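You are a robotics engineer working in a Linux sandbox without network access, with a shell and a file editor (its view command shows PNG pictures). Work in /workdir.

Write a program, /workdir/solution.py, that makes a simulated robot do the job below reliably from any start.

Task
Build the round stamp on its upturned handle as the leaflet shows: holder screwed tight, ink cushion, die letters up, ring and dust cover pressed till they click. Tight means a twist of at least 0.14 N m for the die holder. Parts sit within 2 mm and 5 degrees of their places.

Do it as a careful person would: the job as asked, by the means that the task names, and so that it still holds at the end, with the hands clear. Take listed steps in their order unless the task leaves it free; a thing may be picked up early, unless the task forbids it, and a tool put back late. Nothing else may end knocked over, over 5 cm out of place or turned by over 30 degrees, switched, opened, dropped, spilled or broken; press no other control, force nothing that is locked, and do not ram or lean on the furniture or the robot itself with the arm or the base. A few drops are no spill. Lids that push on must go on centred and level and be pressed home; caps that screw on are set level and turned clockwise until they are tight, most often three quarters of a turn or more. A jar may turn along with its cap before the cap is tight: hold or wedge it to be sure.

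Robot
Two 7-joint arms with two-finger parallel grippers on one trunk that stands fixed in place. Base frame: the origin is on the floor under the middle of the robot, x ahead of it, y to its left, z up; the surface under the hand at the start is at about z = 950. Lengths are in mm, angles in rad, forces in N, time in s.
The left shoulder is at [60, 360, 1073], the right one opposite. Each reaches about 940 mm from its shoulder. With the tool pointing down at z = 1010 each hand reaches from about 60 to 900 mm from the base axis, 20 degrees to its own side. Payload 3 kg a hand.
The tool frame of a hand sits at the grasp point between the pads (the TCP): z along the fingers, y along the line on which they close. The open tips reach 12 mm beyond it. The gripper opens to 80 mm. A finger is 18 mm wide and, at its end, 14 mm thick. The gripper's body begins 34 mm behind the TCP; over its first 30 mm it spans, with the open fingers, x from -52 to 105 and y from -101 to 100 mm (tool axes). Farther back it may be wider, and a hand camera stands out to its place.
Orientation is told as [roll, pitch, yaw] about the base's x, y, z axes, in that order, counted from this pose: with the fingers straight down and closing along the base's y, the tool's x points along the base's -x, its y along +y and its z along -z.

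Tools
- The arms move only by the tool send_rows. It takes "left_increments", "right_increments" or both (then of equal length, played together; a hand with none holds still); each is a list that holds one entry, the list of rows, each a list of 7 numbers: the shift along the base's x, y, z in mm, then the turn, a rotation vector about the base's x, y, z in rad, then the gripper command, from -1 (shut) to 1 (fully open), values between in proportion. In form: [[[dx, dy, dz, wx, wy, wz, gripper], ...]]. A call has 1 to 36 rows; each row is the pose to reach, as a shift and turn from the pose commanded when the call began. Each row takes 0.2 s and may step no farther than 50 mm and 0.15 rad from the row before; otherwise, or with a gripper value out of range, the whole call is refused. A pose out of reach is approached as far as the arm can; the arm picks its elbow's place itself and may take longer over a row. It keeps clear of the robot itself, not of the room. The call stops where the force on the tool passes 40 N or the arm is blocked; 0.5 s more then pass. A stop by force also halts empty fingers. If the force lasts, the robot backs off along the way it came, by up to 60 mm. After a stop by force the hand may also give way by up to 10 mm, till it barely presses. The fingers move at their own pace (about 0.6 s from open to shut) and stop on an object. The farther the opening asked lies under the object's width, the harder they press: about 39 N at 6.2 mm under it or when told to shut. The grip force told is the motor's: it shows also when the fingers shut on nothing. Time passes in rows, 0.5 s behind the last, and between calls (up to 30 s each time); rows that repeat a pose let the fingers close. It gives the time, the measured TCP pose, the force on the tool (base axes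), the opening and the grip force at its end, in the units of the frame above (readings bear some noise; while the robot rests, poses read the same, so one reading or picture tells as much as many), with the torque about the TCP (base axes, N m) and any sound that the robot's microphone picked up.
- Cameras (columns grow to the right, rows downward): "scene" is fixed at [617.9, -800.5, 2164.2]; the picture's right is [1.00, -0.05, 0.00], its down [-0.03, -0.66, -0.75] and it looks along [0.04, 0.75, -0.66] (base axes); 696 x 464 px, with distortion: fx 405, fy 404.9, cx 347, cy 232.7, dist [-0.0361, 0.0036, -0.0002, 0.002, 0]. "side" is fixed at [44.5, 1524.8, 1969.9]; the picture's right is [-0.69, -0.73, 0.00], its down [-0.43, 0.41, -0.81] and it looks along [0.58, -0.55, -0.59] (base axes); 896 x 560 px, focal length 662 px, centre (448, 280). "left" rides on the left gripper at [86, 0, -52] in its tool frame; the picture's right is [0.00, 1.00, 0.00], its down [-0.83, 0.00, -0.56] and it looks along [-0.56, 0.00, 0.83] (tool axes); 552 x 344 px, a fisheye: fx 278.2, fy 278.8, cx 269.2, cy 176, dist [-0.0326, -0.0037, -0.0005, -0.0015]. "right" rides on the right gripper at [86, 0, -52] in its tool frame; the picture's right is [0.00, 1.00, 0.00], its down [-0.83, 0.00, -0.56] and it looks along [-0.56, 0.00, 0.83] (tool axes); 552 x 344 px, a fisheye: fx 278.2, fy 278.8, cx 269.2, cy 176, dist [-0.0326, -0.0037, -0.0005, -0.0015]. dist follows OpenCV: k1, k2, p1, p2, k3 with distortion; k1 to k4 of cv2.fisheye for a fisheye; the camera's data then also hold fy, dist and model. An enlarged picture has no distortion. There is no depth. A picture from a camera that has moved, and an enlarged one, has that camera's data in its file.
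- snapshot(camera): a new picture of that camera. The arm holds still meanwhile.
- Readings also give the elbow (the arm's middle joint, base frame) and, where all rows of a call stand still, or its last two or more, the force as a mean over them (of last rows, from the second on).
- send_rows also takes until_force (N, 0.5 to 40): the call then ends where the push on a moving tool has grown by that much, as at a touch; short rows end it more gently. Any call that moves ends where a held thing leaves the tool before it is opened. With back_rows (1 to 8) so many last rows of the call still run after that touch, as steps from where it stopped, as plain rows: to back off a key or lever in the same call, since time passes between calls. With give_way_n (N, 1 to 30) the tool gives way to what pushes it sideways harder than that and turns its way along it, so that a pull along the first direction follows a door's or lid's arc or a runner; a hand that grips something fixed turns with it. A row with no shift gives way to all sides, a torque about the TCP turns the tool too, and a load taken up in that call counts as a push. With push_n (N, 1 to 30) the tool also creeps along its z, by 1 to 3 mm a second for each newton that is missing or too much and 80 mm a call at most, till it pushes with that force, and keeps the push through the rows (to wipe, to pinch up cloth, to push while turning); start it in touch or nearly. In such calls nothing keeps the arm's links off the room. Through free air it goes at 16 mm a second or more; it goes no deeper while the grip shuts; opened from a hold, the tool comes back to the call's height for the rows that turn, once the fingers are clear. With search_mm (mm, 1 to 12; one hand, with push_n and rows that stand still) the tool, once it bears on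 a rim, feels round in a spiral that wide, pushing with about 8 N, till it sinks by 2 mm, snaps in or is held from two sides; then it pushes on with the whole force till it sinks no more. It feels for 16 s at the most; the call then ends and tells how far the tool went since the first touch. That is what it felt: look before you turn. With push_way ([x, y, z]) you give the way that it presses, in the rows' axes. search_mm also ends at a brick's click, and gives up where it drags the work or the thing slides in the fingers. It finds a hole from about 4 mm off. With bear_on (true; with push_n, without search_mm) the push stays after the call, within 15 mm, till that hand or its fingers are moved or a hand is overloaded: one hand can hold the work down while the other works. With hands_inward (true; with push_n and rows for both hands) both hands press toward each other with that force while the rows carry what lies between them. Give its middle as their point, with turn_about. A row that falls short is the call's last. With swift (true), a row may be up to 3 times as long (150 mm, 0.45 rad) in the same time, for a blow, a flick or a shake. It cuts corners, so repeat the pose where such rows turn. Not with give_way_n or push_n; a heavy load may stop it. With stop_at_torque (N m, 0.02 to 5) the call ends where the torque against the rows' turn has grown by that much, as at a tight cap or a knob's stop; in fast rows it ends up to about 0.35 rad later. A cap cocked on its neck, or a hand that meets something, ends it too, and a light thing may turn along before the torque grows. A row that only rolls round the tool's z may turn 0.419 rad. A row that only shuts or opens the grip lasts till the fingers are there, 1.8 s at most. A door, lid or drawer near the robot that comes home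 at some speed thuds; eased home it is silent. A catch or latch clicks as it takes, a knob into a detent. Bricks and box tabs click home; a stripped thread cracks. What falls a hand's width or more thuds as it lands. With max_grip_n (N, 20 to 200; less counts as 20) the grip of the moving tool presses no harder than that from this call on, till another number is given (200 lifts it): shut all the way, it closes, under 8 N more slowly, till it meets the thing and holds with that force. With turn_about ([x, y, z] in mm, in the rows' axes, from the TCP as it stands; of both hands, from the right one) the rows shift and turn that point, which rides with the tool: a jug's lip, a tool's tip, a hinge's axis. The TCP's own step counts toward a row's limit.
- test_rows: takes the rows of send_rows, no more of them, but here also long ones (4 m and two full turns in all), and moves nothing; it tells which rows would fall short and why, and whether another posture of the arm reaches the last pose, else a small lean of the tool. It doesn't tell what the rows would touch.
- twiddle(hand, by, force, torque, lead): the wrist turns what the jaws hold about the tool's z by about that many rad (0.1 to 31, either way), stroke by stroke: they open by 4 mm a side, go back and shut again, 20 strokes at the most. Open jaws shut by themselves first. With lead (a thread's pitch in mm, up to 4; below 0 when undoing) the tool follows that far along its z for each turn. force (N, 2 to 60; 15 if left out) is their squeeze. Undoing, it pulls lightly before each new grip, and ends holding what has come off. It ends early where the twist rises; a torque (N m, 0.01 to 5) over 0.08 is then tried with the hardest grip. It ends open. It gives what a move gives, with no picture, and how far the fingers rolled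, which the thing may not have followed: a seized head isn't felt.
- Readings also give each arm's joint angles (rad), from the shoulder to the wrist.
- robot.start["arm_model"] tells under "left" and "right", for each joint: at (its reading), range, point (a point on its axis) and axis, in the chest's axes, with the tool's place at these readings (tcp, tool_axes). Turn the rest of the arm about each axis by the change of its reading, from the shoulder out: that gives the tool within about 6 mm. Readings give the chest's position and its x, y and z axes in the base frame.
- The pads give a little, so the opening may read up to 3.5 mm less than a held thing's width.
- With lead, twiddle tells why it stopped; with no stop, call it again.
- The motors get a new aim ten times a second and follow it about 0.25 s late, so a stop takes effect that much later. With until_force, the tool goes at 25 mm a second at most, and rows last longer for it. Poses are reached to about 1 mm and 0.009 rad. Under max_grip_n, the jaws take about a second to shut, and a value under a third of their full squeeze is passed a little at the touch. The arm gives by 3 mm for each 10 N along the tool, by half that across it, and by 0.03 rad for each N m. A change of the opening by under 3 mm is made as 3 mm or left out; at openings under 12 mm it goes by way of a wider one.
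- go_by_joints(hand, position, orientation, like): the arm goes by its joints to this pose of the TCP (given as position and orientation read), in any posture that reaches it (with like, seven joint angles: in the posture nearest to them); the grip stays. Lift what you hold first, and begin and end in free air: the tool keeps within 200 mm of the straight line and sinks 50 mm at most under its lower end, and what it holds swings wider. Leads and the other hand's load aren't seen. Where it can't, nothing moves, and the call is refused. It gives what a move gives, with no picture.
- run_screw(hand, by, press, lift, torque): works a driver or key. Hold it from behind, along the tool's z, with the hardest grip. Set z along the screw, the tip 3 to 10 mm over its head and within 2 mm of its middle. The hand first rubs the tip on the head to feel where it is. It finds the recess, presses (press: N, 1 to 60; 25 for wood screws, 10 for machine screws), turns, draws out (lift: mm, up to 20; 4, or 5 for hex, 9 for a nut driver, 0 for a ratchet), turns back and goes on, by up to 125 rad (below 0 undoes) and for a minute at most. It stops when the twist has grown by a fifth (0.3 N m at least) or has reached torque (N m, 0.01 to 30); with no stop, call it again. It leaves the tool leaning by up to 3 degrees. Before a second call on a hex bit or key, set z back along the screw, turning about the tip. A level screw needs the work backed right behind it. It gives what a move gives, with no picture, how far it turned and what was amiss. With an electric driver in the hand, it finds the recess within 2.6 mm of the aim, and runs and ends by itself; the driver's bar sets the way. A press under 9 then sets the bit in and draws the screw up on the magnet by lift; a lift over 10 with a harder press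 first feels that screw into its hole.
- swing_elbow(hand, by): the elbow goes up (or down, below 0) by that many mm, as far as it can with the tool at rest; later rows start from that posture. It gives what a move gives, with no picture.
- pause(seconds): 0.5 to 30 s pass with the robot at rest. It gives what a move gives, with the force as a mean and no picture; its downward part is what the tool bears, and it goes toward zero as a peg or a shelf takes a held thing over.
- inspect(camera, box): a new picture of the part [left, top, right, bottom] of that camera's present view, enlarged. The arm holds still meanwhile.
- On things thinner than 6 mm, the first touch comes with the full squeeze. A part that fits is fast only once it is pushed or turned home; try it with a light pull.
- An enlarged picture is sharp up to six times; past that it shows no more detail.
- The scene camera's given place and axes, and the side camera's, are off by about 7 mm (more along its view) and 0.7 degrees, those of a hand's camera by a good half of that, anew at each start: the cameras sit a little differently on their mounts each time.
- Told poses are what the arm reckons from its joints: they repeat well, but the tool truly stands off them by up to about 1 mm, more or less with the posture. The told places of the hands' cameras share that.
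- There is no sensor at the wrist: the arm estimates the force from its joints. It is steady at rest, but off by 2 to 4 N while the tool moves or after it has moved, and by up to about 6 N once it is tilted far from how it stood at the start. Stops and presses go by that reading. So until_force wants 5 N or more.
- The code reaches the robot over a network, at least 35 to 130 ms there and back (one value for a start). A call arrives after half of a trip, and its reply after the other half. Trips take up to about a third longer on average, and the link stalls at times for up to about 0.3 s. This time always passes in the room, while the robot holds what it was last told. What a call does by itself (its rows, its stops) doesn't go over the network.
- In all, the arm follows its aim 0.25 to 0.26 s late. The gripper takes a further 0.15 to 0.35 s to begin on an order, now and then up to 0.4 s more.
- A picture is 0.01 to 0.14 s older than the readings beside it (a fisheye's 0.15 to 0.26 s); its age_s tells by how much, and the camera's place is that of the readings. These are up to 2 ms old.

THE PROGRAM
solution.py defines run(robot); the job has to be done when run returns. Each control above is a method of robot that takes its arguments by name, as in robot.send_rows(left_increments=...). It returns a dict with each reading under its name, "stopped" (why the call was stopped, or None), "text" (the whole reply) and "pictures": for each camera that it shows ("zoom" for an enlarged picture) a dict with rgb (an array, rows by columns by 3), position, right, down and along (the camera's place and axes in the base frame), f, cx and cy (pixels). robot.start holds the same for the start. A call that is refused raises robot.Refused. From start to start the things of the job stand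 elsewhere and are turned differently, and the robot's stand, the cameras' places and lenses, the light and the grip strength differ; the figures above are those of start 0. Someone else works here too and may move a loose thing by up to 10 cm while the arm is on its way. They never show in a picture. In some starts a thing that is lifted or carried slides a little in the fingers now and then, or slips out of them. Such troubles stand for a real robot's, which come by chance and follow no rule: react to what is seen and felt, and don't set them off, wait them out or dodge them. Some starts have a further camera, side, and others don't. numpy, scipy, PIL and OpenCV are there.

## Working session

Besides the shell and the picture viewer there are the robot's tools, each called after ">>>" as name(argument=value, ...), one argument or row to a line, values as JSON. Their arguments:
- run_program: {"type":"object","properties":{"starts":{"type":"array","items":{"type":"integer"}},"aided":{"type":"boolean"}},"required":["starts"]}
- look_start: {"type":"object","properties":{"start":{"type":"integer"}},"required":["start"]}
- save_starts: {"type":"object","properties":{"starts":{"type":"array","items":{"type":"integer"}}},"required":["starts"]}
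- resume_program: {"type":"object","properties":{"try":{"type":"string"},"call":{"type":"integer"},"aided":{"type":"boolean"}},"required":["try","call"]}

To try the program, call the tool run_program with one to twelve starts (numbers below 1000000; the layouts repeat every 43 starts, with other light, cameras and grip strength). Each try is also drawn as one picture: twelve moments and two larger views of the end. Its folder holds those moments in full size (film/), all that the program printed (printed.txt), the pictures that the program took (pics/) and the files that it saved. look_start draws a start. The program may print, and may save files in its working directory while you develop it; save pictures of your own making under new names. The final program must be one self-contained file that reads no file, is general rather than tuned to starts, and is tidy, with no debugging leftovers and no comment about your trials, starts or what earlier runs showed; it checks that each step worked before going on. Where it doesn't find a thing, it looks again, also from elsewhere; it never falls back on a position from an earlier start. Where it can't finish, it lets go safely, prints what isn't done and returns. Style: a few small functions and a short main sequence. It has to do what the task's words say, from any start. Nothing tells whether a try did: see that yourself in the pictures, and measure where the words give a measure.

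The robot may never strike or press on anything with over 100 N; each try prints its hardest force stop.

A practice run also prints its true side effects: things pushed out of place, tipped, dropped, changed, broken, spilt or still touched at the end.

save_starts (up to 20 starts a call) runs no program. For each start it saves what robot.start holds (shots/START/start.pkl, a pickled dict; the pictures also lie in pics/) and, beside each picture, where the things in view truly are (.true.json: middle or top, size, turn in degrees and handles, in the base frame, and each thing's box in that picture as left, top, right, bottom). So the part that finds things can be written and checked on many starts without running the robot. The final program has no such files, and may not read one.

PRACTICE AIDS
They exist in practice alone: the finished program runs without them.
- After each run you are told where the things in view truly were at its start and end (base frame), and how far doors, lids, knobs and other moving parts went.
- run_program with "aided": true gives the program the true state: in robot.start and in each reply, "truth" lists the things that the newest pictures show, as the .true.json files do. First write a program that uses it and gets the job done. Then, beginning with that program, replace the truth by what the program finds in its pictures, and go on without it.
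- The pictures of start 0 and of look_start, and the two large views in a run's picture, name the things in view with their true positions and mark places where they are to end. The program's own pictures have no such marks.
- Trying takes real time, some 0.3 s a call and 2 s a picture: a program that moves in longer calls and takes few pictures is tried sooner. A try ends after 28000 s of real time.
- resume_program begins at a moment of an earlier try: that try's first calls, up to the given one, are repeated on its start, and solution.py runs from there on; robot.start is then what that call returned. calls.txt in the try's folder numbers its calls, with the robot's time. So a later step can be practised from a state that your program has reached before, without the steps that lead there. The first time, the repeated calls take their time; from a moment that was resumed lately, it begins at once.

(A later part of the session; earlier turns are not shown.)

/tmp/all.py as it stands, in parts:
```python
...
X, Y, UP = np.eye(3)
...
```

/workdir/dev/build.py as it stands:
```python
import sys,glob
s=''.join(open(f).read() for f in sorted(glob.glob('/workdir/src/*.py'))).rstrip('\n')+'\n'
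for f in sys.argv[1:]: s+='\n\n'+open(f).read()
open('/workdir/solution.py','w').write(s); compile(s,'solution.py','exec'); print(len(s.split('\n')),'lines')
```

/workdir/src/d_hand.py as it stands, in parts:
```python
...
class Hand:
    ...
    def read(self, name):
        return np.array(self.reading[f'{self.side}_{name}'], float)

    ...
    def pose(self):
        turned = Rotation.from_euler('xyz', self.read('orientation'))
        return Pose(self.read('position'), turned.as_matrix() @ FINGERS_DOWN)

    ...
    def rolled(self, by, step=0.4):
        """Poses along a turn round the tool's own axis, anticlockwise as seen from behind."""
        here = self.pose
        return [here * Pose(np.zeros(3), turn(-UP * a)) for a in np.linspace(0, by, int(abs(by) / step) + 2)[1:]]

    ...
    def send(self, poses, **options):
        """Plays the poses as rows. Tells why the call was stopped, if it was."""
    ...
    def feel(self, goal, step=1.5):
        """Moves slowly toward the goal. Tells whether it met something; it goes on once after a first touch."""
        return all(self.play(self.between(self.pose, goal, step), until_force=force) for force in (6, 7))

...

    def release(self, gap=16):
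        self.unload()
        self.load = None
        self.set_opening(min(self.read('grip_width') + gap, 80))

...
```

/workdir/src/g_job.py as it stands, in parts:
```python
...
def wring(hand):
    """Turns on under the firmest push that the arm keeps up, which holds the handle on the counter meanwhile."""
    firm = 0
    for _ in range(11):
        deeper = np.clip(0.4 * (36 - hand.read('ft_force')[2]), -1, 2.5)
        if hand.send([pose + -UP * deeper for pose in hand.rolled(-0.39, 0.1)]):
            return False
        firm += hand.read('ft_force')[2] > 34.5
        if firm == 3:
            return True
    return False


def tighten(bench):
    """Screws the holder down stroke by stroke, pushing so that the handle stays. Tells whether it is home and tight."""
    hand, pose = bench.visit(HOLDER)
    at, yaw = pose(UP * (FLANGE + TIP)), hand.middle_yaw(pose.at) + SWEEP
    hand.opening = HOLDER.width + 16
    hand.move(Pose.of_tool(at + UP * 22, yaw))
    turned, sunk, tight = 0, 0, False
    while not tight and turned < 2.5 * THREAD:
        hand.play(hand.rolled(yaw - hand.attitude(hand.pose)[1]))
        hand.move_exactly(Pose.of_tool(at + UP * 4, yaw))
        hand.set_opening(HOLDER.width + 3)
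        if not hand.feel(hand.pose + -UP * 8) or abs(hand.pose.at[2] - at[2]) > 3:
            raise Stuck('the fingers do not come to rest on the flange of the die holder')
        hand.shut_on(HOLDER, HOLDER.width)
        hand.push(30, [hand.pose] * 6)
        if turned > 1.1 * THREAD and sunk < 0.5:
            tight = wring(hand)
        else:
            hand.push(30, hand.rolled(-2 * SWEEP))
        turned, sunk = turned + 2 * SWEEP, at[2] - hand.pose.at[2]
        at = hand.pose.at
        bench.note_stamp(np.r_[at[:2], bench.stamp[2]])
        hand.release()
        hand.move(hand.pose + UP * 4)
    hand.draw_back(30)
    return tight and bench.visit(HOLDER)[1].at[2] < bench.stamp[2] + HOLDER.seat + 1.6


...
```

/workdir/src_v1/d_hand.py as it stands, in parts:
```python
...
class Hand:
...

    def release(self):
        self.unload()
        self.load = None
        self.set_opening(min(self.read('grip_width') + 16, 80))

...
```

```bash
cd /workdir; sed -n 96,145p runs/039_start8/log.txt | cut -c1-170; echo; grep -h -B8 "wring True" runs/034_start18/log.txt runs/034_start19/log.txt runs/034_start22/log.txt | cut -c1-150
```

```text
 648.0 r stroke handle [337.0, -32.0, 982.0] -39.0 holder [337.0, -32.0, 1016.0] -71.0 rel 328.0
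 662.8 r   send 8 until=6 p [ 334.8  -31.  1028.4] yaw=4.07 F [1.2 1.5 0.6] Tz 0.18 w 46.5 STOP row 5 ( 
 664.2 r   send 5 until=7 p [ 334.8  -30.9 1028.4] yaw=4.07 F [ 1.   1.7 -0.3] Tz 0.18 w 46.5 STOP row 4 ( 
 666.2 r grip die holder [ 334.8  -30.9 1028.5] lean [ 0.01 -0.  ] yaw=4.06 w 42.3 F [ 1.1  2.  -1.3] j [ 0.99 -0.31 -0.11] 
 668.0 r   send 6 push_=30 p [ 335.3  -30.1 1028.4] yaw=4.07 F [-3.6 -4.7 29.4] Tz 0.19 w 42.3  
 672.1 r   send 12 push_=30 p [ 337.8  -30.7 1028.6] yaw=-0.63 F [ 4.9 -4.7 28.8] Tz 0.2 w 42.7  
 672.1 r stroke handle [340.0, -31.0, 982.0] 54.0 holder [339.0, -31.0, 1017.0] 20.0 rel 326.0
 686.6 r   send 8 until=6 p [ 338.2  -30.4 1028.3] yaw=4.06 F [ 0.8 -0.9 -0.2] Tz 0.13 w 46.5 STOP row 7 ( 
 688.1 r   send 5 until=7 p [ 338.2  -30.3 1028.3] yaw=4.06 F [ 1.7 -0.5 -0.5] Tz 0.25 w 46.5 STOP row 4 ( 
 689.9 r grip die holder [ 338.3  -30.4 1028.5] lean [-0.  0.] yaw=4.06 w 42.3 F [ 1.7  0.1 -1. ] j [ 0.99 -0.3  -0.11] 
 691.8 r   send 6 push_=30 p [ 338.7  -29.5 1028.3] yaw=4.06 F [-3.1 -7.  30.8] Tz 0.27 w 42.7  
 693.2 r   send 4 p [ 340.8  -28.7 1028.4] yaw=3.67 F [ 3.7 -0.9 31.9] Tz 0.16 w 42.7  
 695.1 r   send 4 p [ 341.   -28.5 1028.4] yaw=3.28 F [-0.1  0.7  3.8] Tz 0.09 w 42.7 STOP row 4 (right hand): the force on the tool passed its limit at 40 N (the reading
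 695.1 r wring False handle [341.0, -28.0, 982.0] 12.0 holder [341.0, -28.0, 1016.0] -26.0 rel 322.0
 707.6 r   send 8 until=6 p [ 341.   -28.2 1028.2] yaw=4.06 F [ 0.2  0.  -0.8] Tz 0.13 w 46.5 STOP row 7 ( 
 709.0 r   send 5 until=7 p [ 341.   -28.1 1028.2] yaw=4.06 F [ 0.1  0.7 -0.1] Tz 0.14 w 46.5 STOP row 4 ( 
 711.0 r grip die holder [ 341.   -28.1 1028.3] lean [0. 0.] yaw=4.06 w 42.3 F [ 0.2  0.9 -0.6] j [ 0.98 -0.29 -0.11] 
 712.9 r   send 6 push_=30 p [ 341.7  -27.3 1028.2] yaw=4.06 F [-3.9 -5.5 29.8] Tz 0.22 w 42.3  
 714.3 r   send 4 p [ 344.2  -26.2 1028.2] yaw=3.68 F [ 4.  -0.2 32.4] Tz 0.26 w 42.7  
 715.7 r   send 4 p [ 344.4  -26.1 1028.1] yaw=3.29 F [ 3.8 -3.5 35.5] Tz 0.16 w 42.7  
 717.1 r   send 4 p [ 345.4  -27.4 1028.2] yaw=2.90 F [ 3.9 -4.2 37.1] Tz 0.34 w 42.7  
 718.8 r   send 4 p [ 345.1  -27.6 1028.3] yaw=2.51 F [1.5 0.6 1. ] Tz -0.06 w 42.7 STOP row 4 (right hand): the force on the tool passed its limit at 40 N (the readings 
 718.8 r wring False handle [345.0, -27.0, 982.0] -77.0 holder [345.0, -27.0, 1016.0] -115.0 rel 322.0
 731.6 r   send 8 until=6 p [ 346.   -27.3 1028.2] yaw=4.06 F [0.3 1.1 0.5] Tz 0.19 w 46.5 STOP row 7 ( 
 733.1 r   send 5 until=7 p [ 346.   -27.3 1028.2] yaw=4.06 F [0.8 0.2 0.5] Tz 0.28 w 46.5 STOP row 4 ( 
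 735.2 r grip die holder [ 346.   -27.4 1028.3] lean [ 0. -0.] yaw=4.06 w 42.3 F [ 0.7  0.3 -0.4] j [ 0.97 -0.28 -0.1 ] 
 737.0 r   send 6 push_=30 p [ 346.4  -26.6 1028.5] yaw=4.06 F [-4.5 -6.3 30.4] Tz 0.23 w 42.3  
 738.4 r   send 4 p [ 349.   -25.2 1028.5] yaw=3.68 F [ 4.8 -2.1 30.2] Tz 0.4 w 42.7  
 739.8 r   send 4 p [ 349.9  -26.5 1028.4] yaw=3.29 F [ 4.8 -5.8 34.9] Tz 0.34 w 42.7  
 741.5 r   send 4 p [ 349.7  -26.6 1028.5] yaw=2.91 F [ 0.3  0.1 -0.2] Tz 0.26 w 42.7 STOP row 4 (right hand): the force on the tool passed its limit at 41 N (the reading
 741.5 r wring False handle [349.0, -26.0, 982.0] -143.0 holder [349.0, -26.0, 1016.0] 179.0 rel 322.0
 754.0 r   send 8 until=6 p [ 350.   -26.4 1028.5] yaw=4.06 F [0.4 0.6 1.3] Tz 0.1 w 46.5 STOP row 6 ( 
 755.5 r   send 5 until=7 p [ 349.8  -26.6 1028.5] yaw=4.06 F [ 1.1 -0.3 -0.1] Tz 0.23 w 46.5 STOP row 4 ( 
 757.6 r grip die holder [ 349.9  -26.6 1028.6] lean [ 0. -0.] yaw=4.06 w 42.7 F [ 1.  -0.2 -0.9] j [ 0.95 -0.27 -0.1 ] 
 759.4 r   send 6 push_=30 p [ 350.4  -25.9 1028.5] yaw=4.06 F [-4.7 -7.2 29.4] Tz 0.15 w 42.7  
 760.8 r   send 4 p [ 353.5  -24.5 1028.2] yaw=3.68 F [ 4.5 -1.1 33.5] Tz 0.22 w 42.7  
 762.3 r   send 4 p [ 354.   -25.4 1028.4] yaw=3.29 F [ 6.8 -3.7 35.3] Tz 0.19 w 42.7  
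 763.7 r   send 4 p [ 354.   -26.4 1028.4] yaw=2.89 F [ 6.9 -6.2 36.7] Tz 0.41 w 42.7  
 764.9 r   send 4 p [ 353.5  -26.5 1028.3] yaw=2.76 F [ 1.4 -0.3  2.2] Tz 0.13 w 42.7 STOP row 3 (right hand): the force on the tool passed its limit at 40 N (the reading
 764.9 r wring False handle [353.0, -26.0, 982.0] 142.0 holder [353.0, -26.0, 1016.0] 104.0 rel 322.0
 778.0 r   send 8 until=6 p [ 354.   -26.6 1028.3] yaw=4.06 F [ 1.4 -1.6  1.1] Tz 0.17 w 46.5 STOP row 7 ( 
 779.4 r   send 5 until=7 p [ 353.9  -26.6 1028.3] yaw=4.06 F [0.8 0.2 1.4] Tz 0.16 w 46.5 STOP row 4 ( 
 781.4 r grip die holder [ 354.   -26.6 1028.4] lean [-0.    0.01] yaw=4.06 w 42.7 F [0.4 0.5 0.7] j [ 0.94 -0.25 -0.09] 
 783.2 r   send 6 push_=30 p [ 354.3  -25.7 1028.4] yaw=4.06 F [-4.3 -7.  29.2] Tz 0.01 w 42.7  
 784.7 r   send 4 p [ 356.9  -24.4 1028.4] yaw=3.68 F [ 3.6 -2.2 32.1] Tz 0.27 w 42.7  
 786.1 r   send 4 p [ 356.9  -24.1 1028.4] yaw=3.29 F [ 1.3 -1.7 37. ] Tz 0.43 w 42.7  
 787.5 r   send 4 p [ 357.5  -25.7 1028.2] yaw=2.90 F [ 5.1 -3.6 34.8] Tz 0.31 w 42.7  
 788.9 r   send 4 p [ 357.6  -26.2 1028.3] yaw=2.51 F [ 7.  -4.3 36.4] Tz 0.18 w 42.7  
 788.9 r wring True handle [359.0, -27.0, 982.0] 53.0 holder [359.0, -27.0, 1016.0] 15.0 rel 322.0
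 794.8 r   back from [ 354.8  -26.5 1029.7]

 375.6 r   send 8 until=6 p [ 402.4   86.6 1028.7] yaw=4.09 F [ 0.1 -0.5  0.3] Tz -0.02 w 49.9 STOP row 5 ( 
 377.0 r   send 6 until=7 p [ 403.    86.1 1028.2] yaw=4.09 F [-1.2  0.9 -0.2] Tz 0.0 w 49.9 STOP row 4 ( 
 379.0 r grip die holder [ 402.4   86.2 1028.6] lean [-0. -0.] yaw=4.09 w 42.9 F [0.3 0.8 1.8] 
 380.8 r   send 6 push_=30 p [ 402.8   86.9 1028.4] yaw=4.09 F [-4.3 -3.9 29.4] Tz 0.0 w 42.9  
 382.4 r   send 4 p [ 405.6   88.6 1028.4] yaw=3.70 F [ 2.7  0.6 33.9] Tz 0.21 w 42.9  
 383.9 r   send 4 p [ 406.3   87.8 1028.6] yaw=3.31 F [ 3.3  1.9 35.2] Tz -0.06 w 42.9  
 385.3 r   send 4 p [ 407.1   85.8 1028.4] yaw=2.92 F [ 5.9 -2.7 37.3] Tz 0.03 w 42.9  
 386.8 r   send 4 p [ 406.2   86.  1028.4] yaw=2.53 F [ 3.7 -7.3 36.2] Tz 0.33 w 42.9  
 386.8 r wring True handle [407.0, 86.0, 982.0] 142.0 holder [407.0, 86.0, 1016.0] -61.0 rel 157.0
--
 274.0 l grip die holder [ 317.1  -57.3 1028.9] lean [-0.  0.] yaw=0.51 w 43.2 F [-0.5  2.5  4.3] 
 275.9 l   send 6 push_=30 p [ 317.3  -57.7 1028.9] yaw=0.51 F [-4.2  8.6 29.8] Tz 0.15 w 43.2  
 277.3 l   send 4 p [ 318.1  -58.8 1028.8] yaw=0.12 F [-2.9  3.9 31.6] Tz 0.45 w 43.2  
 278.8 l   send 4 p [ 318.2  -59.3 1028.5] yaw=-0.27 F [-1.7 -1.2 34.5] Tz 0.36 w 43.2  
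 280.2 l   send 4 p [ 319.1  -60.3 1028.8] yaw=-0.65 F [ 0.8  0.8 33.9] Tz 0.37 w 43.2  
 281.6 l   send 4 p [ 318.5  -61.2 1028.8] yaw=-1.04 F [-2.1 -2.  36.3] Tz 0.25 w 43.2  
 283.0 l   send 4 p [ 317.2  -62.2 1028.6] yaw=-1.43 F [-1.8 -3.3 36.2] Tz 0.27 w 43.2  
 284.6 l   send 4 p [ 315.9  -62.1 1028.6] yaw=-1.82 F [-5.6 -3.1 36. ] Tz 0.39 w 43.2  
 284.6 l wring True handle [316.0, -63.0, 982.0] -152.0 holder [316.0, -63.0, 1016.0] -40.0 rel 112.0
--
 347.5 l   send 10 until=6 p [ 400.1  -55.2 1028.5] yaw=0.64 F [-0.6 -0.6  1.2] Tz 0.24 w 50.8 STOP row 7 ( 
 348.8 l   send 6 until=7 p [ 400.1  -55.2 1028.3] yaw=0.64 F [ 0.  -1.1  1.3] Tz 0.01 w 51.1 STOP row 4 ( 
 350.8 l grip die holder [ 400.1  -55.2 1028.3] lean [ 0.   -0.01] yaw=0.64 w 42.7 F [ 0.4 -1.2  0.5] 
 352.5 l   send 6 push_=30 p [ 400.3  -55.5 1028.2] yaw=0.64 F [-2.4  4.9 29.5] Tz -0.06 w 42.7  
 353.9 l   send 4 p [ 401.1  -58.5 1028.1] yaw=0.26 F [-2.7 -2.5 34.6] Tz 0.39 w 42.7  
 355.3 l   send 4 p [ 401.7  -58.6 1028.1] yaw=-0.13 F [-0.2 -3.1 34.3] Tz 0.23 w 42.7  
 356.6 l   send 4 p [ 401.9  -59.9 1028.2] yaw=-0.52 F [ 1.5 -8.7 36. ] Tz 0.2 w 42.7  
 358.0 l   send 4 p [ 401.1  -61.4 1028.4] yaw=-0.91 F [-0.7 -9.2 35.1] Tz 0.19 w 42.7  
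 358.0 l wring True handle [401.0, -61.0, 982.0] -89.0 holder [401.0, -61.0, 1016.0] 120.0 rel 209.0
```

```bash
cd /workdir; python3 - <<'E'
p='src/g_job.py'; s=open(p).read()
s=s.replace("""        deeper = np.clip(0.4 * (36 - hand.read('ft_force')[2]), -1, 2.5)
        if hand.send([pose + -UP * deeper for pose in hand.rolled(-0.39, 0.1)]):
            return False
        firm += hand.read('ft_force')[2] > 34.5
""","""        deeper = np.clip(0.3 * (35.5 - hand.read('ft_force')[2]), -1, 1.5)
        if hand.send([pose + -UP * deeper for pose in hand.rolled(-0.39, 0.1)]):
            return firm == 2
        firm += hand.read('ft_force')[2] > 34
""")
s=s.replace("""        if not hand.feel(hand.pose + -UP * 8) or abs(hand.pose.at[2] - at[2]) > 3:
""","""        hand.feel(hand.pose + -UP * 10)
        if abs(hand.pose.at[2] - at[2]) > 3:
""")
open(p,'w').write(s)
p='src/d_hand.py'; s=open(p).read()
s=s.replace("def release(self, gap=16):","def release(self):").replace("self.read('grip_width') + gap, 80","self.read('grip_width') + 16, 80")
open(p,'w').write(s)
E
grep -n "feel(" src/*.py; grep -n -B6 "do not come to rest" runs/039_start*/log.txt | cut -c1-190 | head -40
```

```text
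src/d_hand.py:102:    def feel(self, goal, step=1.5):
src/d_hand.py:127:        self.feel(grip, 3)
src/g_job.py:137:        hand.feel(hand.holding(place - UP * 12))
src/g_job.py:184:    hand.feel(hand.holding(bench.stamp + UP * (part.lands - 3)))
src/g_job.py:234:        hand.feel(hand.pose + -UP * 10)
src/g_job.py:261:        hand.feel(Pose.of_tool(at - UP * 4, yaw))
runs/039_start11/log.txt-62- 455.8 r grip die holder [ 396.6  -48.4 1031.3] lean [0. 0.] yaw=3.91 w 43.0 F [0.3 0.3 1.8] j [ 1.05 -0.23 -0.3 ] 
runs/039_start11/log.txt-63- 457.6 r   send 6 push_=30 p [ 397.1  -47.8 1031.2] yaw=3.91 F [-4.7 -5.7 30.1] Tz 0.18 w 43.2  
runs/039_start11/log.txt-64- 461.5 r   send 12 push_=30 p [ 398.2  -44.4 1030.8] yaw=-0.78 F [ 0.3  4.9 28.7] Tz -0.06 w 43.2  
runs/039_start11/log.txt-65- 461.5 r stroke handle [401.0, -45.0, 983.0] 70.0 holder [401.0, -46.0, 1019.0] -46.0 rel 244.0
runs/039_start11/log.txt-66- 475.7 r   send 8 until=6 p [ 398.6  -44.6 1030.2] yaw=3.91 F [ 0.2 -0.5  1.6] Tz 0.1 w 47.2 STOP row 7 ( 
runs/039_start11/log.txt-67- 477.3 r   send 5 until=7 p [ 398.7  -44.5 1030.1] yaw=3.91 F [-0.8 -1.9  7.5] Tz 0.1 w 47.2  
runs/039_start11/log.txt:68:!! the fingers do not come to rest on the flange of the die holder; looking again
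--
runs/039_start14/log.txt-54- 326.9 r grip die holder [ 355.9  -42.9 1030.7] lean [0. 0.] yaw=3.99 w 42.8 F [-0.7  0.7  1.1] j [ 0.95 -0.3  -0.13] 
runs/039_start14/log.txt-55- 328.7 r   send 6 push_=30 p [ 356.4  -42.5 1030.6] yaw=3.99 F [-5.7 -6.  29.9] Tz 0.01 w 42.8  
runs/039_start14/log.txt-56- 332.6 r   send 12 push_=30 p [ 357.6  -39.5 1030.1] yaw=-0.71 F [-0.4  6.4 29.1] Tz 0.13 w 42.8  
runs/039_start14/log.txt-57- 332.6 r stroke handle [360.0, -40.0, 983.0] -167.0 holder [360.0, -41.0, 1018.0] -123.0 rel 44.0
runs/039_start14/log.txt-58- 346.4 r   send 8 until=6 p [ 358.1  -38.9 1029.5] yaw=3.99 F [0.1 0.6 1.1] Tz 0.16 w 46.8 STOP row 7 ( 
runs/039_start14/log.txt-59- 347.9 r   send 5 until=7 p [ 358.1  -39.2 1029.4] yaw=3.99 F [-0.9  1.7  7. ] Tz 0.15 w 46.8  
runs/039_start14/log.txt:60:!! the fingers do not come to rest on the flange of the die holder; looking again
--
runs/039_start8/log.txt-53- 419.3 r grip die holder [ 320.7  -39.3 1030.8] lean [ 0.01 -0.  ] yaw=4.06 w 42.7 F [-0.1  0.   0.1] j [ 0.96 -0.36 -0.08] 
runs/039_start8/log.txt-54- 421.1 r   send 6 push_=30 p [ 321.1  -38.8 1030.8] yaw=4.06 F [-5.5 -7.9 31.8] Tz 0.06 w 42.7  
runs/039_start8/log.txt-55- 425.2 r   send 12 push_=30 p [ 322.6  -35.1 1030.3] yaw=-0.64 F [ 2.   6.5 28.9] Tz 0.1 w 42.7  
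runs/039_start8/log.txt-56- 425.2 r stroke handle [326.0, -36.0, 983.0] -161.0 holder [326.0, -37.0, 1018.0] -165.0 rel 356.0
runs/039_start8/log.txt-57- 440.0 r   send 8 until=6 p [ 323.1  -34.5 1029.7] yaw=4.05 F [0.4 0.1 1.2] Tz 0.0 w 46.9 STOP row 7 ( 
runs/039_start8/log.txt-58- 441.6 r   send 5 until=7 p [ 323.1  -34.6 1029.6] yaw=4.05 F [1.3 0.3 6.8] Tz 0.01 w 46.9  
runs/039_start8/log.txt:59:!! the fingers do not come to rest on the flange of the die holder; looking again
--
runs/039_start9/log.txt-44- 360.2 r before handle [399.0, 42.0, 982.0] -79.0 holder [399.0, 42.0, 1021.0] 169.0 rel 248.0
runs/039_start9/log.txt-45- 364.4 r   send 18 push_=15 p [ 398.2   42.4 1033.8] yaw=0.13 F [-1.8 -1.1 13.8] Tz 0.08 w 43.0  
runs/039_start9/log.txt-46- 368.2 r   back from [ 398.    42.  1031.9]
runs/039_start9/log.txt-47- 372.9 r #62 look die holder share [0.84] at=[ 398.69   42.25 1008.32] d=[-0.41 -0.15  4.55] tilt=0.0 err=[-0.31  0.25 -0.43] ttilt=0
runs/039_start9/log.txt-48- 385.2 r   send 8 until=6 p [ 398.8   42.2 1032.8] yaw=4.04 F [-2.1 -0.2 -0.9] Tz 0.22 w 46.9 STOP row 7 ( 
runs/039_start9/log.txt-49- 386.8 r   send 5 until=7 p [ 398.8   42.2 1032.6] yaw=4.04 F [-3.  -1.5  4.8] Tz 0.21 w 47.1  
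runs/039_start9/log.txt:50:!! the fingers do not come to rest on the flange of the die holder; looking again
```

```bash
cd /workdir; cat src/e_room.py src/f_plan.py
```

```text
# ---------------------------------------------------------------- surveying the counter from above

TONES = np.array([[1 / 3, 1, 0], [1 / 3, -1, -1], [1 / 3, 0, 1]])


def slopes(view, blur=0.8):
    smooth = cv2.GaussianBlur(view.log, (0, 0), blur)
    return length(np.dstack([cv2.Sobel(smooth, -1, 1, 0), cv2.Sobel(smooth, -1, 0, 1)])) / 8


def texture(view):
    """A picture's fine detail and its power (four layers), with the hand blanked out, and the ray of each pixel."""
    v, u = np.indices(view.log.shape[:2])
    rays = np.dstack([u, v, np.ones_like(u)]) @ np.linalg.inv(view.lens).T @ view.camera.axes.T
    free = cv2.erode(np.uint8(view.shows(view.eye + 400 * rays)), np.ones((13, 13)))
    detail = (cv2.GaussianBlur(view.log, (0, 0), 0.7) - cv2.GaussianBlur(view.log, (0, 0), 4)) * free[..., None]
    return np.dstack([detail, cv2.blur((detail ** 2).sum(2), (5, 5))]), rays


def edge_points(view, others):
    """Where the edges in a picture lie in space: at the height at which the other pictures show them alike."""
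    own, rays = texture(view)
    edge = np.nonzero((slopes(view) > 0.7 * cv2.dilate(slopes(view), np.ones((9, 9)))) & (own[..., 3] > 0.001))
    drops = 1 / np.linspace(1 / (view.eye[2] - COUNTER + 35), 1 / (view.eye[2] - CEILING), 110)
    costs = np.zeros((len(drops), len(edge[0])), np.float32)
    for other in others:
        detail, _ = texture(other)
        for k, drop in enumerate(drops):
            through = np.eye(3) - np.outer(view.eye - other.eye, UP) / drop
            warp = other.lens @ other.camera.axes.T @ through @ view.camera.axes @ np.linalg.inv(view.lens)
            seen = cv2.warpPerspective(detail, warp, own.shape[1::-1], flags=cv2.INTER_LINEAR | cv2.WARP_INVERSE_MAP)
            unlike = cv2.blur(cv2.transform((seen - own) ** 2, np.array([[1.0, 1, 1, 0]])), (5, 5))
            costs[k] += (unlike[edge] + 0.003) / (seen[..., 3][edge] + own[..., 3][edge] + 0.003) / len(others)
    best, levels = costs.argmin(0).clip(1, len(drops) - 2), np.arange(len(drops))
    before, cost, after = np.take_along_axis(costs, best + np.c_[[-1, 0, 1]], 0)
    rival = np.where(abs(np.int8(levels)[:, None] - np.int8(best)) > 5, costs, 9).min(0)
    sure = (cost < 0.3) & (rival > 1.5 * cost + 0.08) & (cost <= np.minimum(before, after))
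    level = best + 0.5 * (before - after) / np.maximum(before + after - 2 * cost, 1e-6)
    return (view.eye - rays[edge] * (np.interp(level, levels, drops) / rays[edge][:, 2])[:, None])[sure]


def map_edges(stations):
    """The edge points on which the pictures from two opposite corners of a station agree."""
    found = [edge_points(views[k], views[:k] + views[k + 1:]) for views in stations for k in (0, 2)]
    return np.vstack([points[cKDTree(np.vstack(found[:i] + found[i + 1:])).query(points, 6)[0][:, -1] < 5]
                      for i, points in enumerate(found)])


def colour_match(part, view, ground):
    """How like the part's each pixel's colour is, beside that of some places on the bare counter."""
    counter = np.median(sample(view.log, view.project(ground[view.shows(ground)])[None])[0], 0)
    tone = (cv2.GaussianBlur(view.log, (0, 0), 1) - counter) @ TONES
    spread = np.r_[0.25 - 0.2 * part.tone[0], np.full(2, 0.05 + 0.15 * np.hypot(*part.tone[1:]))]
    return np.float32(np.exp(-0.5 * length((tone - part.tone) / spread) ** 2))


def peaks(image, count):
    """The flat indices of an image's highest peaks."""
    return np.argsort(-(image * (image == ndimage.maximum_filter(image, 7))).ravel())[:count]


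def sightings(part, views, ground, doubted, foot, ups):
    """The likeliest places of a part that rests at about a height, its axis along one of ups.

    Each comes as its score, the credit for its colour and for lying clear of doubted places, and its pose.
    """
    below, wide = np.r_[views[0].eye[:2], foot], level_grid(300, 4)
    grid = (below + wide + part.middle).reshape(151, 151, 3)
    shown = np.array([view.shows(grid) for view in views])
    colours = [sample(colour_match(part, view, ground), view.project(grid))[..., 0] for view in views]
    trust = 0.6 ** (doubted.query(grid, 3, distance_upper_bound=50)[0] < 50).sum(2)
    likeness = ndimage.gaussian_filter((shown * colours).sum(0) / np.maximum(shown.sum(0), 3), part.radius / 7)
    credit = np.minimum(3.5 * likeness, 1) * trust
    rims = np.reshape([edge_match(part.outline, part.resting(below), view, wide, 5) for view in views], shown.shape)
    for peak in {*peaks(likeness * trust, 3), *peaks((rims * shown).sum(0) * credit, 4)}:
        if credit.flat[peak] > 0.3:
            guesses = [part.resting(below + wide[peak] + UP * higher, up) for higher in (-10, 0, 10) for up in ups]
            match, pose = best_matches(part.outline, guesses, level_grid(20, 2), views, 4)[0]
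            yield match * credit.flat[peak], credit.flat[peak], pose


def locate(part, stations, ground, doubted, rests):
    """The pose of a part on which all views agree best, if any."""
    views, found = sum(stations, []), [(0.36, None)]
    shifts = np.vstack([level_grid(10, 2) + UP * z for z in range(-9, 10, 3)])
    seen = [one for some, rest in product(stations, rests) for one in sightings(part, some, ground, doubted, *rest)]
    for score, credit, guess in sorted(seen, key=first, reverse=True)[:6]:
        if score > 0.75 * max(found, key=first)[0]:
            showing = [view for view in views if view.shows(guess(part.middle))] or views
            guesses = [part.centred(guess(part.middle), turn(swing(UP, guess.z)) @ up) for up in UPRIGHT[:7]]
            _, pose = best_matches(part.outline, guesses, shifts, showing, 4)[0]
            _, pose = refine(part.outline, pose, showing, FREE, (4, 3, 2.5, 2, 2))
            match, _ = best_matches(part.outline, [pose], np.zeros((1, 3)), showing, 3)[0]
            found.append((credit * match * len(showing) / (len(showing) + 1), pose))
    return max(found, key=first)[1]


def bare_counter(views):
    """Places on the counter, and how far round each of them it is bare."""
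    grid = (level_grid(400, 4) + [550, 0, COUNTER]).reshape(201, 201, 3)
    shown = np.array([view.shows(grid) for view in views])
    rough = [sample(cv2.dilate(slopes(view, 1.6), np.ones((5, 5))), view.project(grid))[..., 0] for view in views]
    patches, _ = ndimage.label((shown & np.less(rough, 0.032)).sum(0) > 0.2 * shown.sum(0))
    counter = ndimage.binary_erosion(patches == np.bincount(patches[patches > 0]).argmax())
    return grid.reshape(-1, 3), 4 * ndimage.distance_transform_edt(counter).ravel()


def extent(part, pose):
    """How far a part reaches sideways and upward from its middle."""
    lying, standing = length(pose.z[:2]), abs(pose.z[2])
    return part.radius * standing + part.height / 2 * lying, part.radius * lying + part.height / 2 * standing


class Room:
    """What a survey showed: the parts' poses, the other things as columns on the counter, and the bare places."""

    def __init__(self, stations, sought, misses):
        """sought: for each part, the heights at which it may rest, each with the ways that its axis may point.

        misses: the parts and places where a close look found nothing.
        """
        self.places, self.bare = bare_counter(sum(stations, []))
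        self.poses, tops = {}, map_edges(stations) - UP * 4
        tall = tops[tops[:, 2] > COUNTER + 100] - UP * 22
        for part, rests in sought.items():
            taken = [np.r_[pose.at[:2], COUNTER + 5] for pose in self.poses.values()]
            doubted = cKDTree(np.vstack([tall, *taken, *[at for its, at in misses if its is part][1:]]))
            if pose := locate(part, stations, self.places[self.bare > 8], doubted, rests):
                self.poses[part] = pose
        for part, pose in self.poses.items():
            away = tops - pose(part.middle)
            wide, high = extent(part, pose)
            tops = tops[(length(away[:, :2]) > wide + 12) | (away[:, 2] > high + 20)]
        tops = np.unique(np.round(tops / 4) * 4, axis=0)
        columns = np.vstack([tops - UP * down for down in range(0, 300, 12)])
        self.columns = cKDTree(columns[columns[:, 2] > COUNTER])

    def distance(self, points, but):
        """How far points are from the counter and from all that stands on it but one part."""
        distance = np.minimum(self.columns.query(points, distance_upper_bound=150)[0], points[..., 2] - COUNTER)
        for part, pose in self.poses.items():
            if part is not but:
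                away, (wide, high) = points - pose(part.middle), extent(part, pose)
                gap = np.hypot(np.maximum(length(away[..., :2]) - wide, 0), np.maximum(away[..., 2] - high, 0))
                distance = np.minimum(distance, gap)
        return distance

    def free_place(self, near):
        """A bare place on the counter near a point, with room for a hand beside the other parts."""
        room = self.bare
        for part, pose in self.poses.items():
            room = np.minimum(room, length((self.places - pose.at)[:, :2]) - 70 - 30 * (part is HANDLE))
        return self.places[np.argmax(np.minimum(room, 100) - 0.1 * length(self.places - near))]


# ---------------------------------------------------------------- choosing grips and routes

HOVER = UP * 60
REACH = 705  # from the shoulder to the middle of the wrist


def rod(a, b, radius):
    """Balls (x, y, z, radius) in a row from a to b."""
    return np.linspace([*a, radius], [*b, radius], int(length(np.subtract(a, b)) / radius) + 2)


def gripper_balls(opening):
    fingers = [rod((0, side * (opening / 2 + y), z), (0, side * (opening / 2 + y), z - 14), radius)
               for side in (1, -1) for y, z, radius in ((7, 4, 9), (13, -18, 12))]
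    body = [rod((0, -84, z), (0, 84, z), 22) for z in (-55, -95)]
    return np.vstack(fingers + body + [(-38, 0, -62, 20), rod((93, 0, -65), (40, 0, -90), 22),
                                       rod((0, 0, -130), (0, 0, -260), 48)])


def arm_balls(hand, pose, balls):
    """The balls of the gripper and of the forearm at a tool pose, and whether the arm reaches that pose."""
    flange = pose([0, 0, -207])
    back = hand.shoulder - flange
    wrist = flange + 88 * unit(back - pose.z * (back @ pose.z))
    forearm = [[*(wrist + along * unit(hand.shoulder + 150 * UP - wrist)), 70] for along in (0, 70, 140)]
    return np.vstack([np.c_[pose(balls[:, :3]), balls[:, 3]], forearm]), 250 < length(wrist - hand.shoulder) < REACH


def leeway(room, hand, poses, balls, but):
    """How much room each ball has at each pose, in units of the room that it should have; -9 if out of reach."""
    placed, reached = map(np.array, zip(*(arm_balls(hand, pose, balls) for pose in poses)))
    gaps = room.distance(placed[..., :3], but) - placed[..., 3]
    return np.where(reached[:, None], gaps / (6 + 0.6 * placed[..., 3]), -9)


def grips(part, pose, lean=0.0, fallen=False):
    """The tool poses all round a part that grip it, leaning about the line on which the fingers close.

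    A fallen disc is gripped from its foot, the toppled handle across its knob.
    """
    if not fallen:
        height, beyond = part.tips + 8 * abs(np.sin(lean)), 0
    elif part is HANDLE:
        height, beyond, lean = 8, 9, -lean - np.pi / 2
    else:
        height, beyond, lean = min(part.height - 2.5, 11) - 8 * abs(np.sin(lean)), 0, lean + np.pi
    turns = [turn(UP * around) @ turn(Y * lean) @ FINGERS_DOWN for around in np.arange(24) * np.pi / 12]
    return [pose * Pose(UP * height + (beyond - TIP) * axes[:, 2], axes) for axes in turns]


def grip_width(part, pose):
    return part.width if pose.z[2] > 0.5 else 2 * part.radius


def best_grip(room, hands, part):
    """The hand and tool pose with the most room to grip a part; square grips and short ways are preferred."""
    pose, choices = room.poses[part], []
    balls = gripper_balls(grip_width(part, pose) + 16)
    fallen = pose.z[2] < 0.5  # then it leans only the way that leaves room for the other hand
    for hand, lean in product(hands, np.arange(0 if fallen else -3, 5) * 0.15):
        round_about = grips(part, pose, lean, fallen)
        crowding = np.exp(-3 * leeway(room, hand, round_about, balls, part)).sum(1)
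        for grip, cost in zip(round_about, crowding):
            yaw = hand.attitude(grip)[1]
            if abs(yaw - hand.middle_yaw(grip.at)) < 2.45 and arm_balls(hand, grip + HOVER, balls)[1]:
                cost += length(grip.at - hand.pose.at) / 600 + 0.1 * abs(yaw - hand.attitude(hand.pose)[1])
                cost += 5 * sum(length(grip.at - bump.at) < 20 and abs(grip.axes[:, 1] @ bump.axes[:, 1]) > 0.85
                                for either in hands for bump in either.bumps)
                choices.append((cost + bool(lean) + 2 * lean ** 2 + angle(grip.z, -UP) ** 2, hand, grip))
    cost, hand, grip = min(choices, key=first, default=(np.inf, None, None))
    if cost > 30:
        raise Stuck(f'no hand can get at the {part.name}')
    return hand, grip


def free_bend(room, hand, goal):
    """The pose at which a short, free way to the goal bends."""
    balls, start = gripper_balls(hand.opening), hand.pose
    if hand.load:
        for height in (8, max(hand.load.height - 8, 8)):
            rim = hand.held(cylindrical(hand.load.radius - 8, height, np.arange(8) * np.pi / 4))
            balls = np.vstack([balls, np.c_[rim, np.full(8, 8)]])
    bends = [end + X * x + Y * y + UP * z for end in (start, goal)
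             for x, y, z in product((0, -80, -180), (0, -100, 100), (0, 35, 70, 140))]
    bends.sort(key=lambda bend: length(bend.at - start.at) + length(goal.at - bend.at))
    wanted = np.minimum(leeway(room, hand, [start, goal], balls, hand.load).min(0) - 0.2, 1.8).clip(-1)
    best = (-1, None)
    for bend in bends:
        way = hand.between(start, bend, 25) + hand.between(bend, goal, 25)
        best = max(best, ((leeway(room, hand, way, balls, hand.load) - wanted).min(), bend), key=first)
        if best[0] > 0:
            break
    if best[1] is None:
        raise Stuck(f'the {hand.side} hand has no free way')
    return best[1]
```

```bash
cd /workdir; python3 dev/build.py dev/x_log.py; wc -l solution.py; python3 -c "import ast;ast.parse(open('solution.py').read())"
```

```text
1200 lines
1199 solution.py
```

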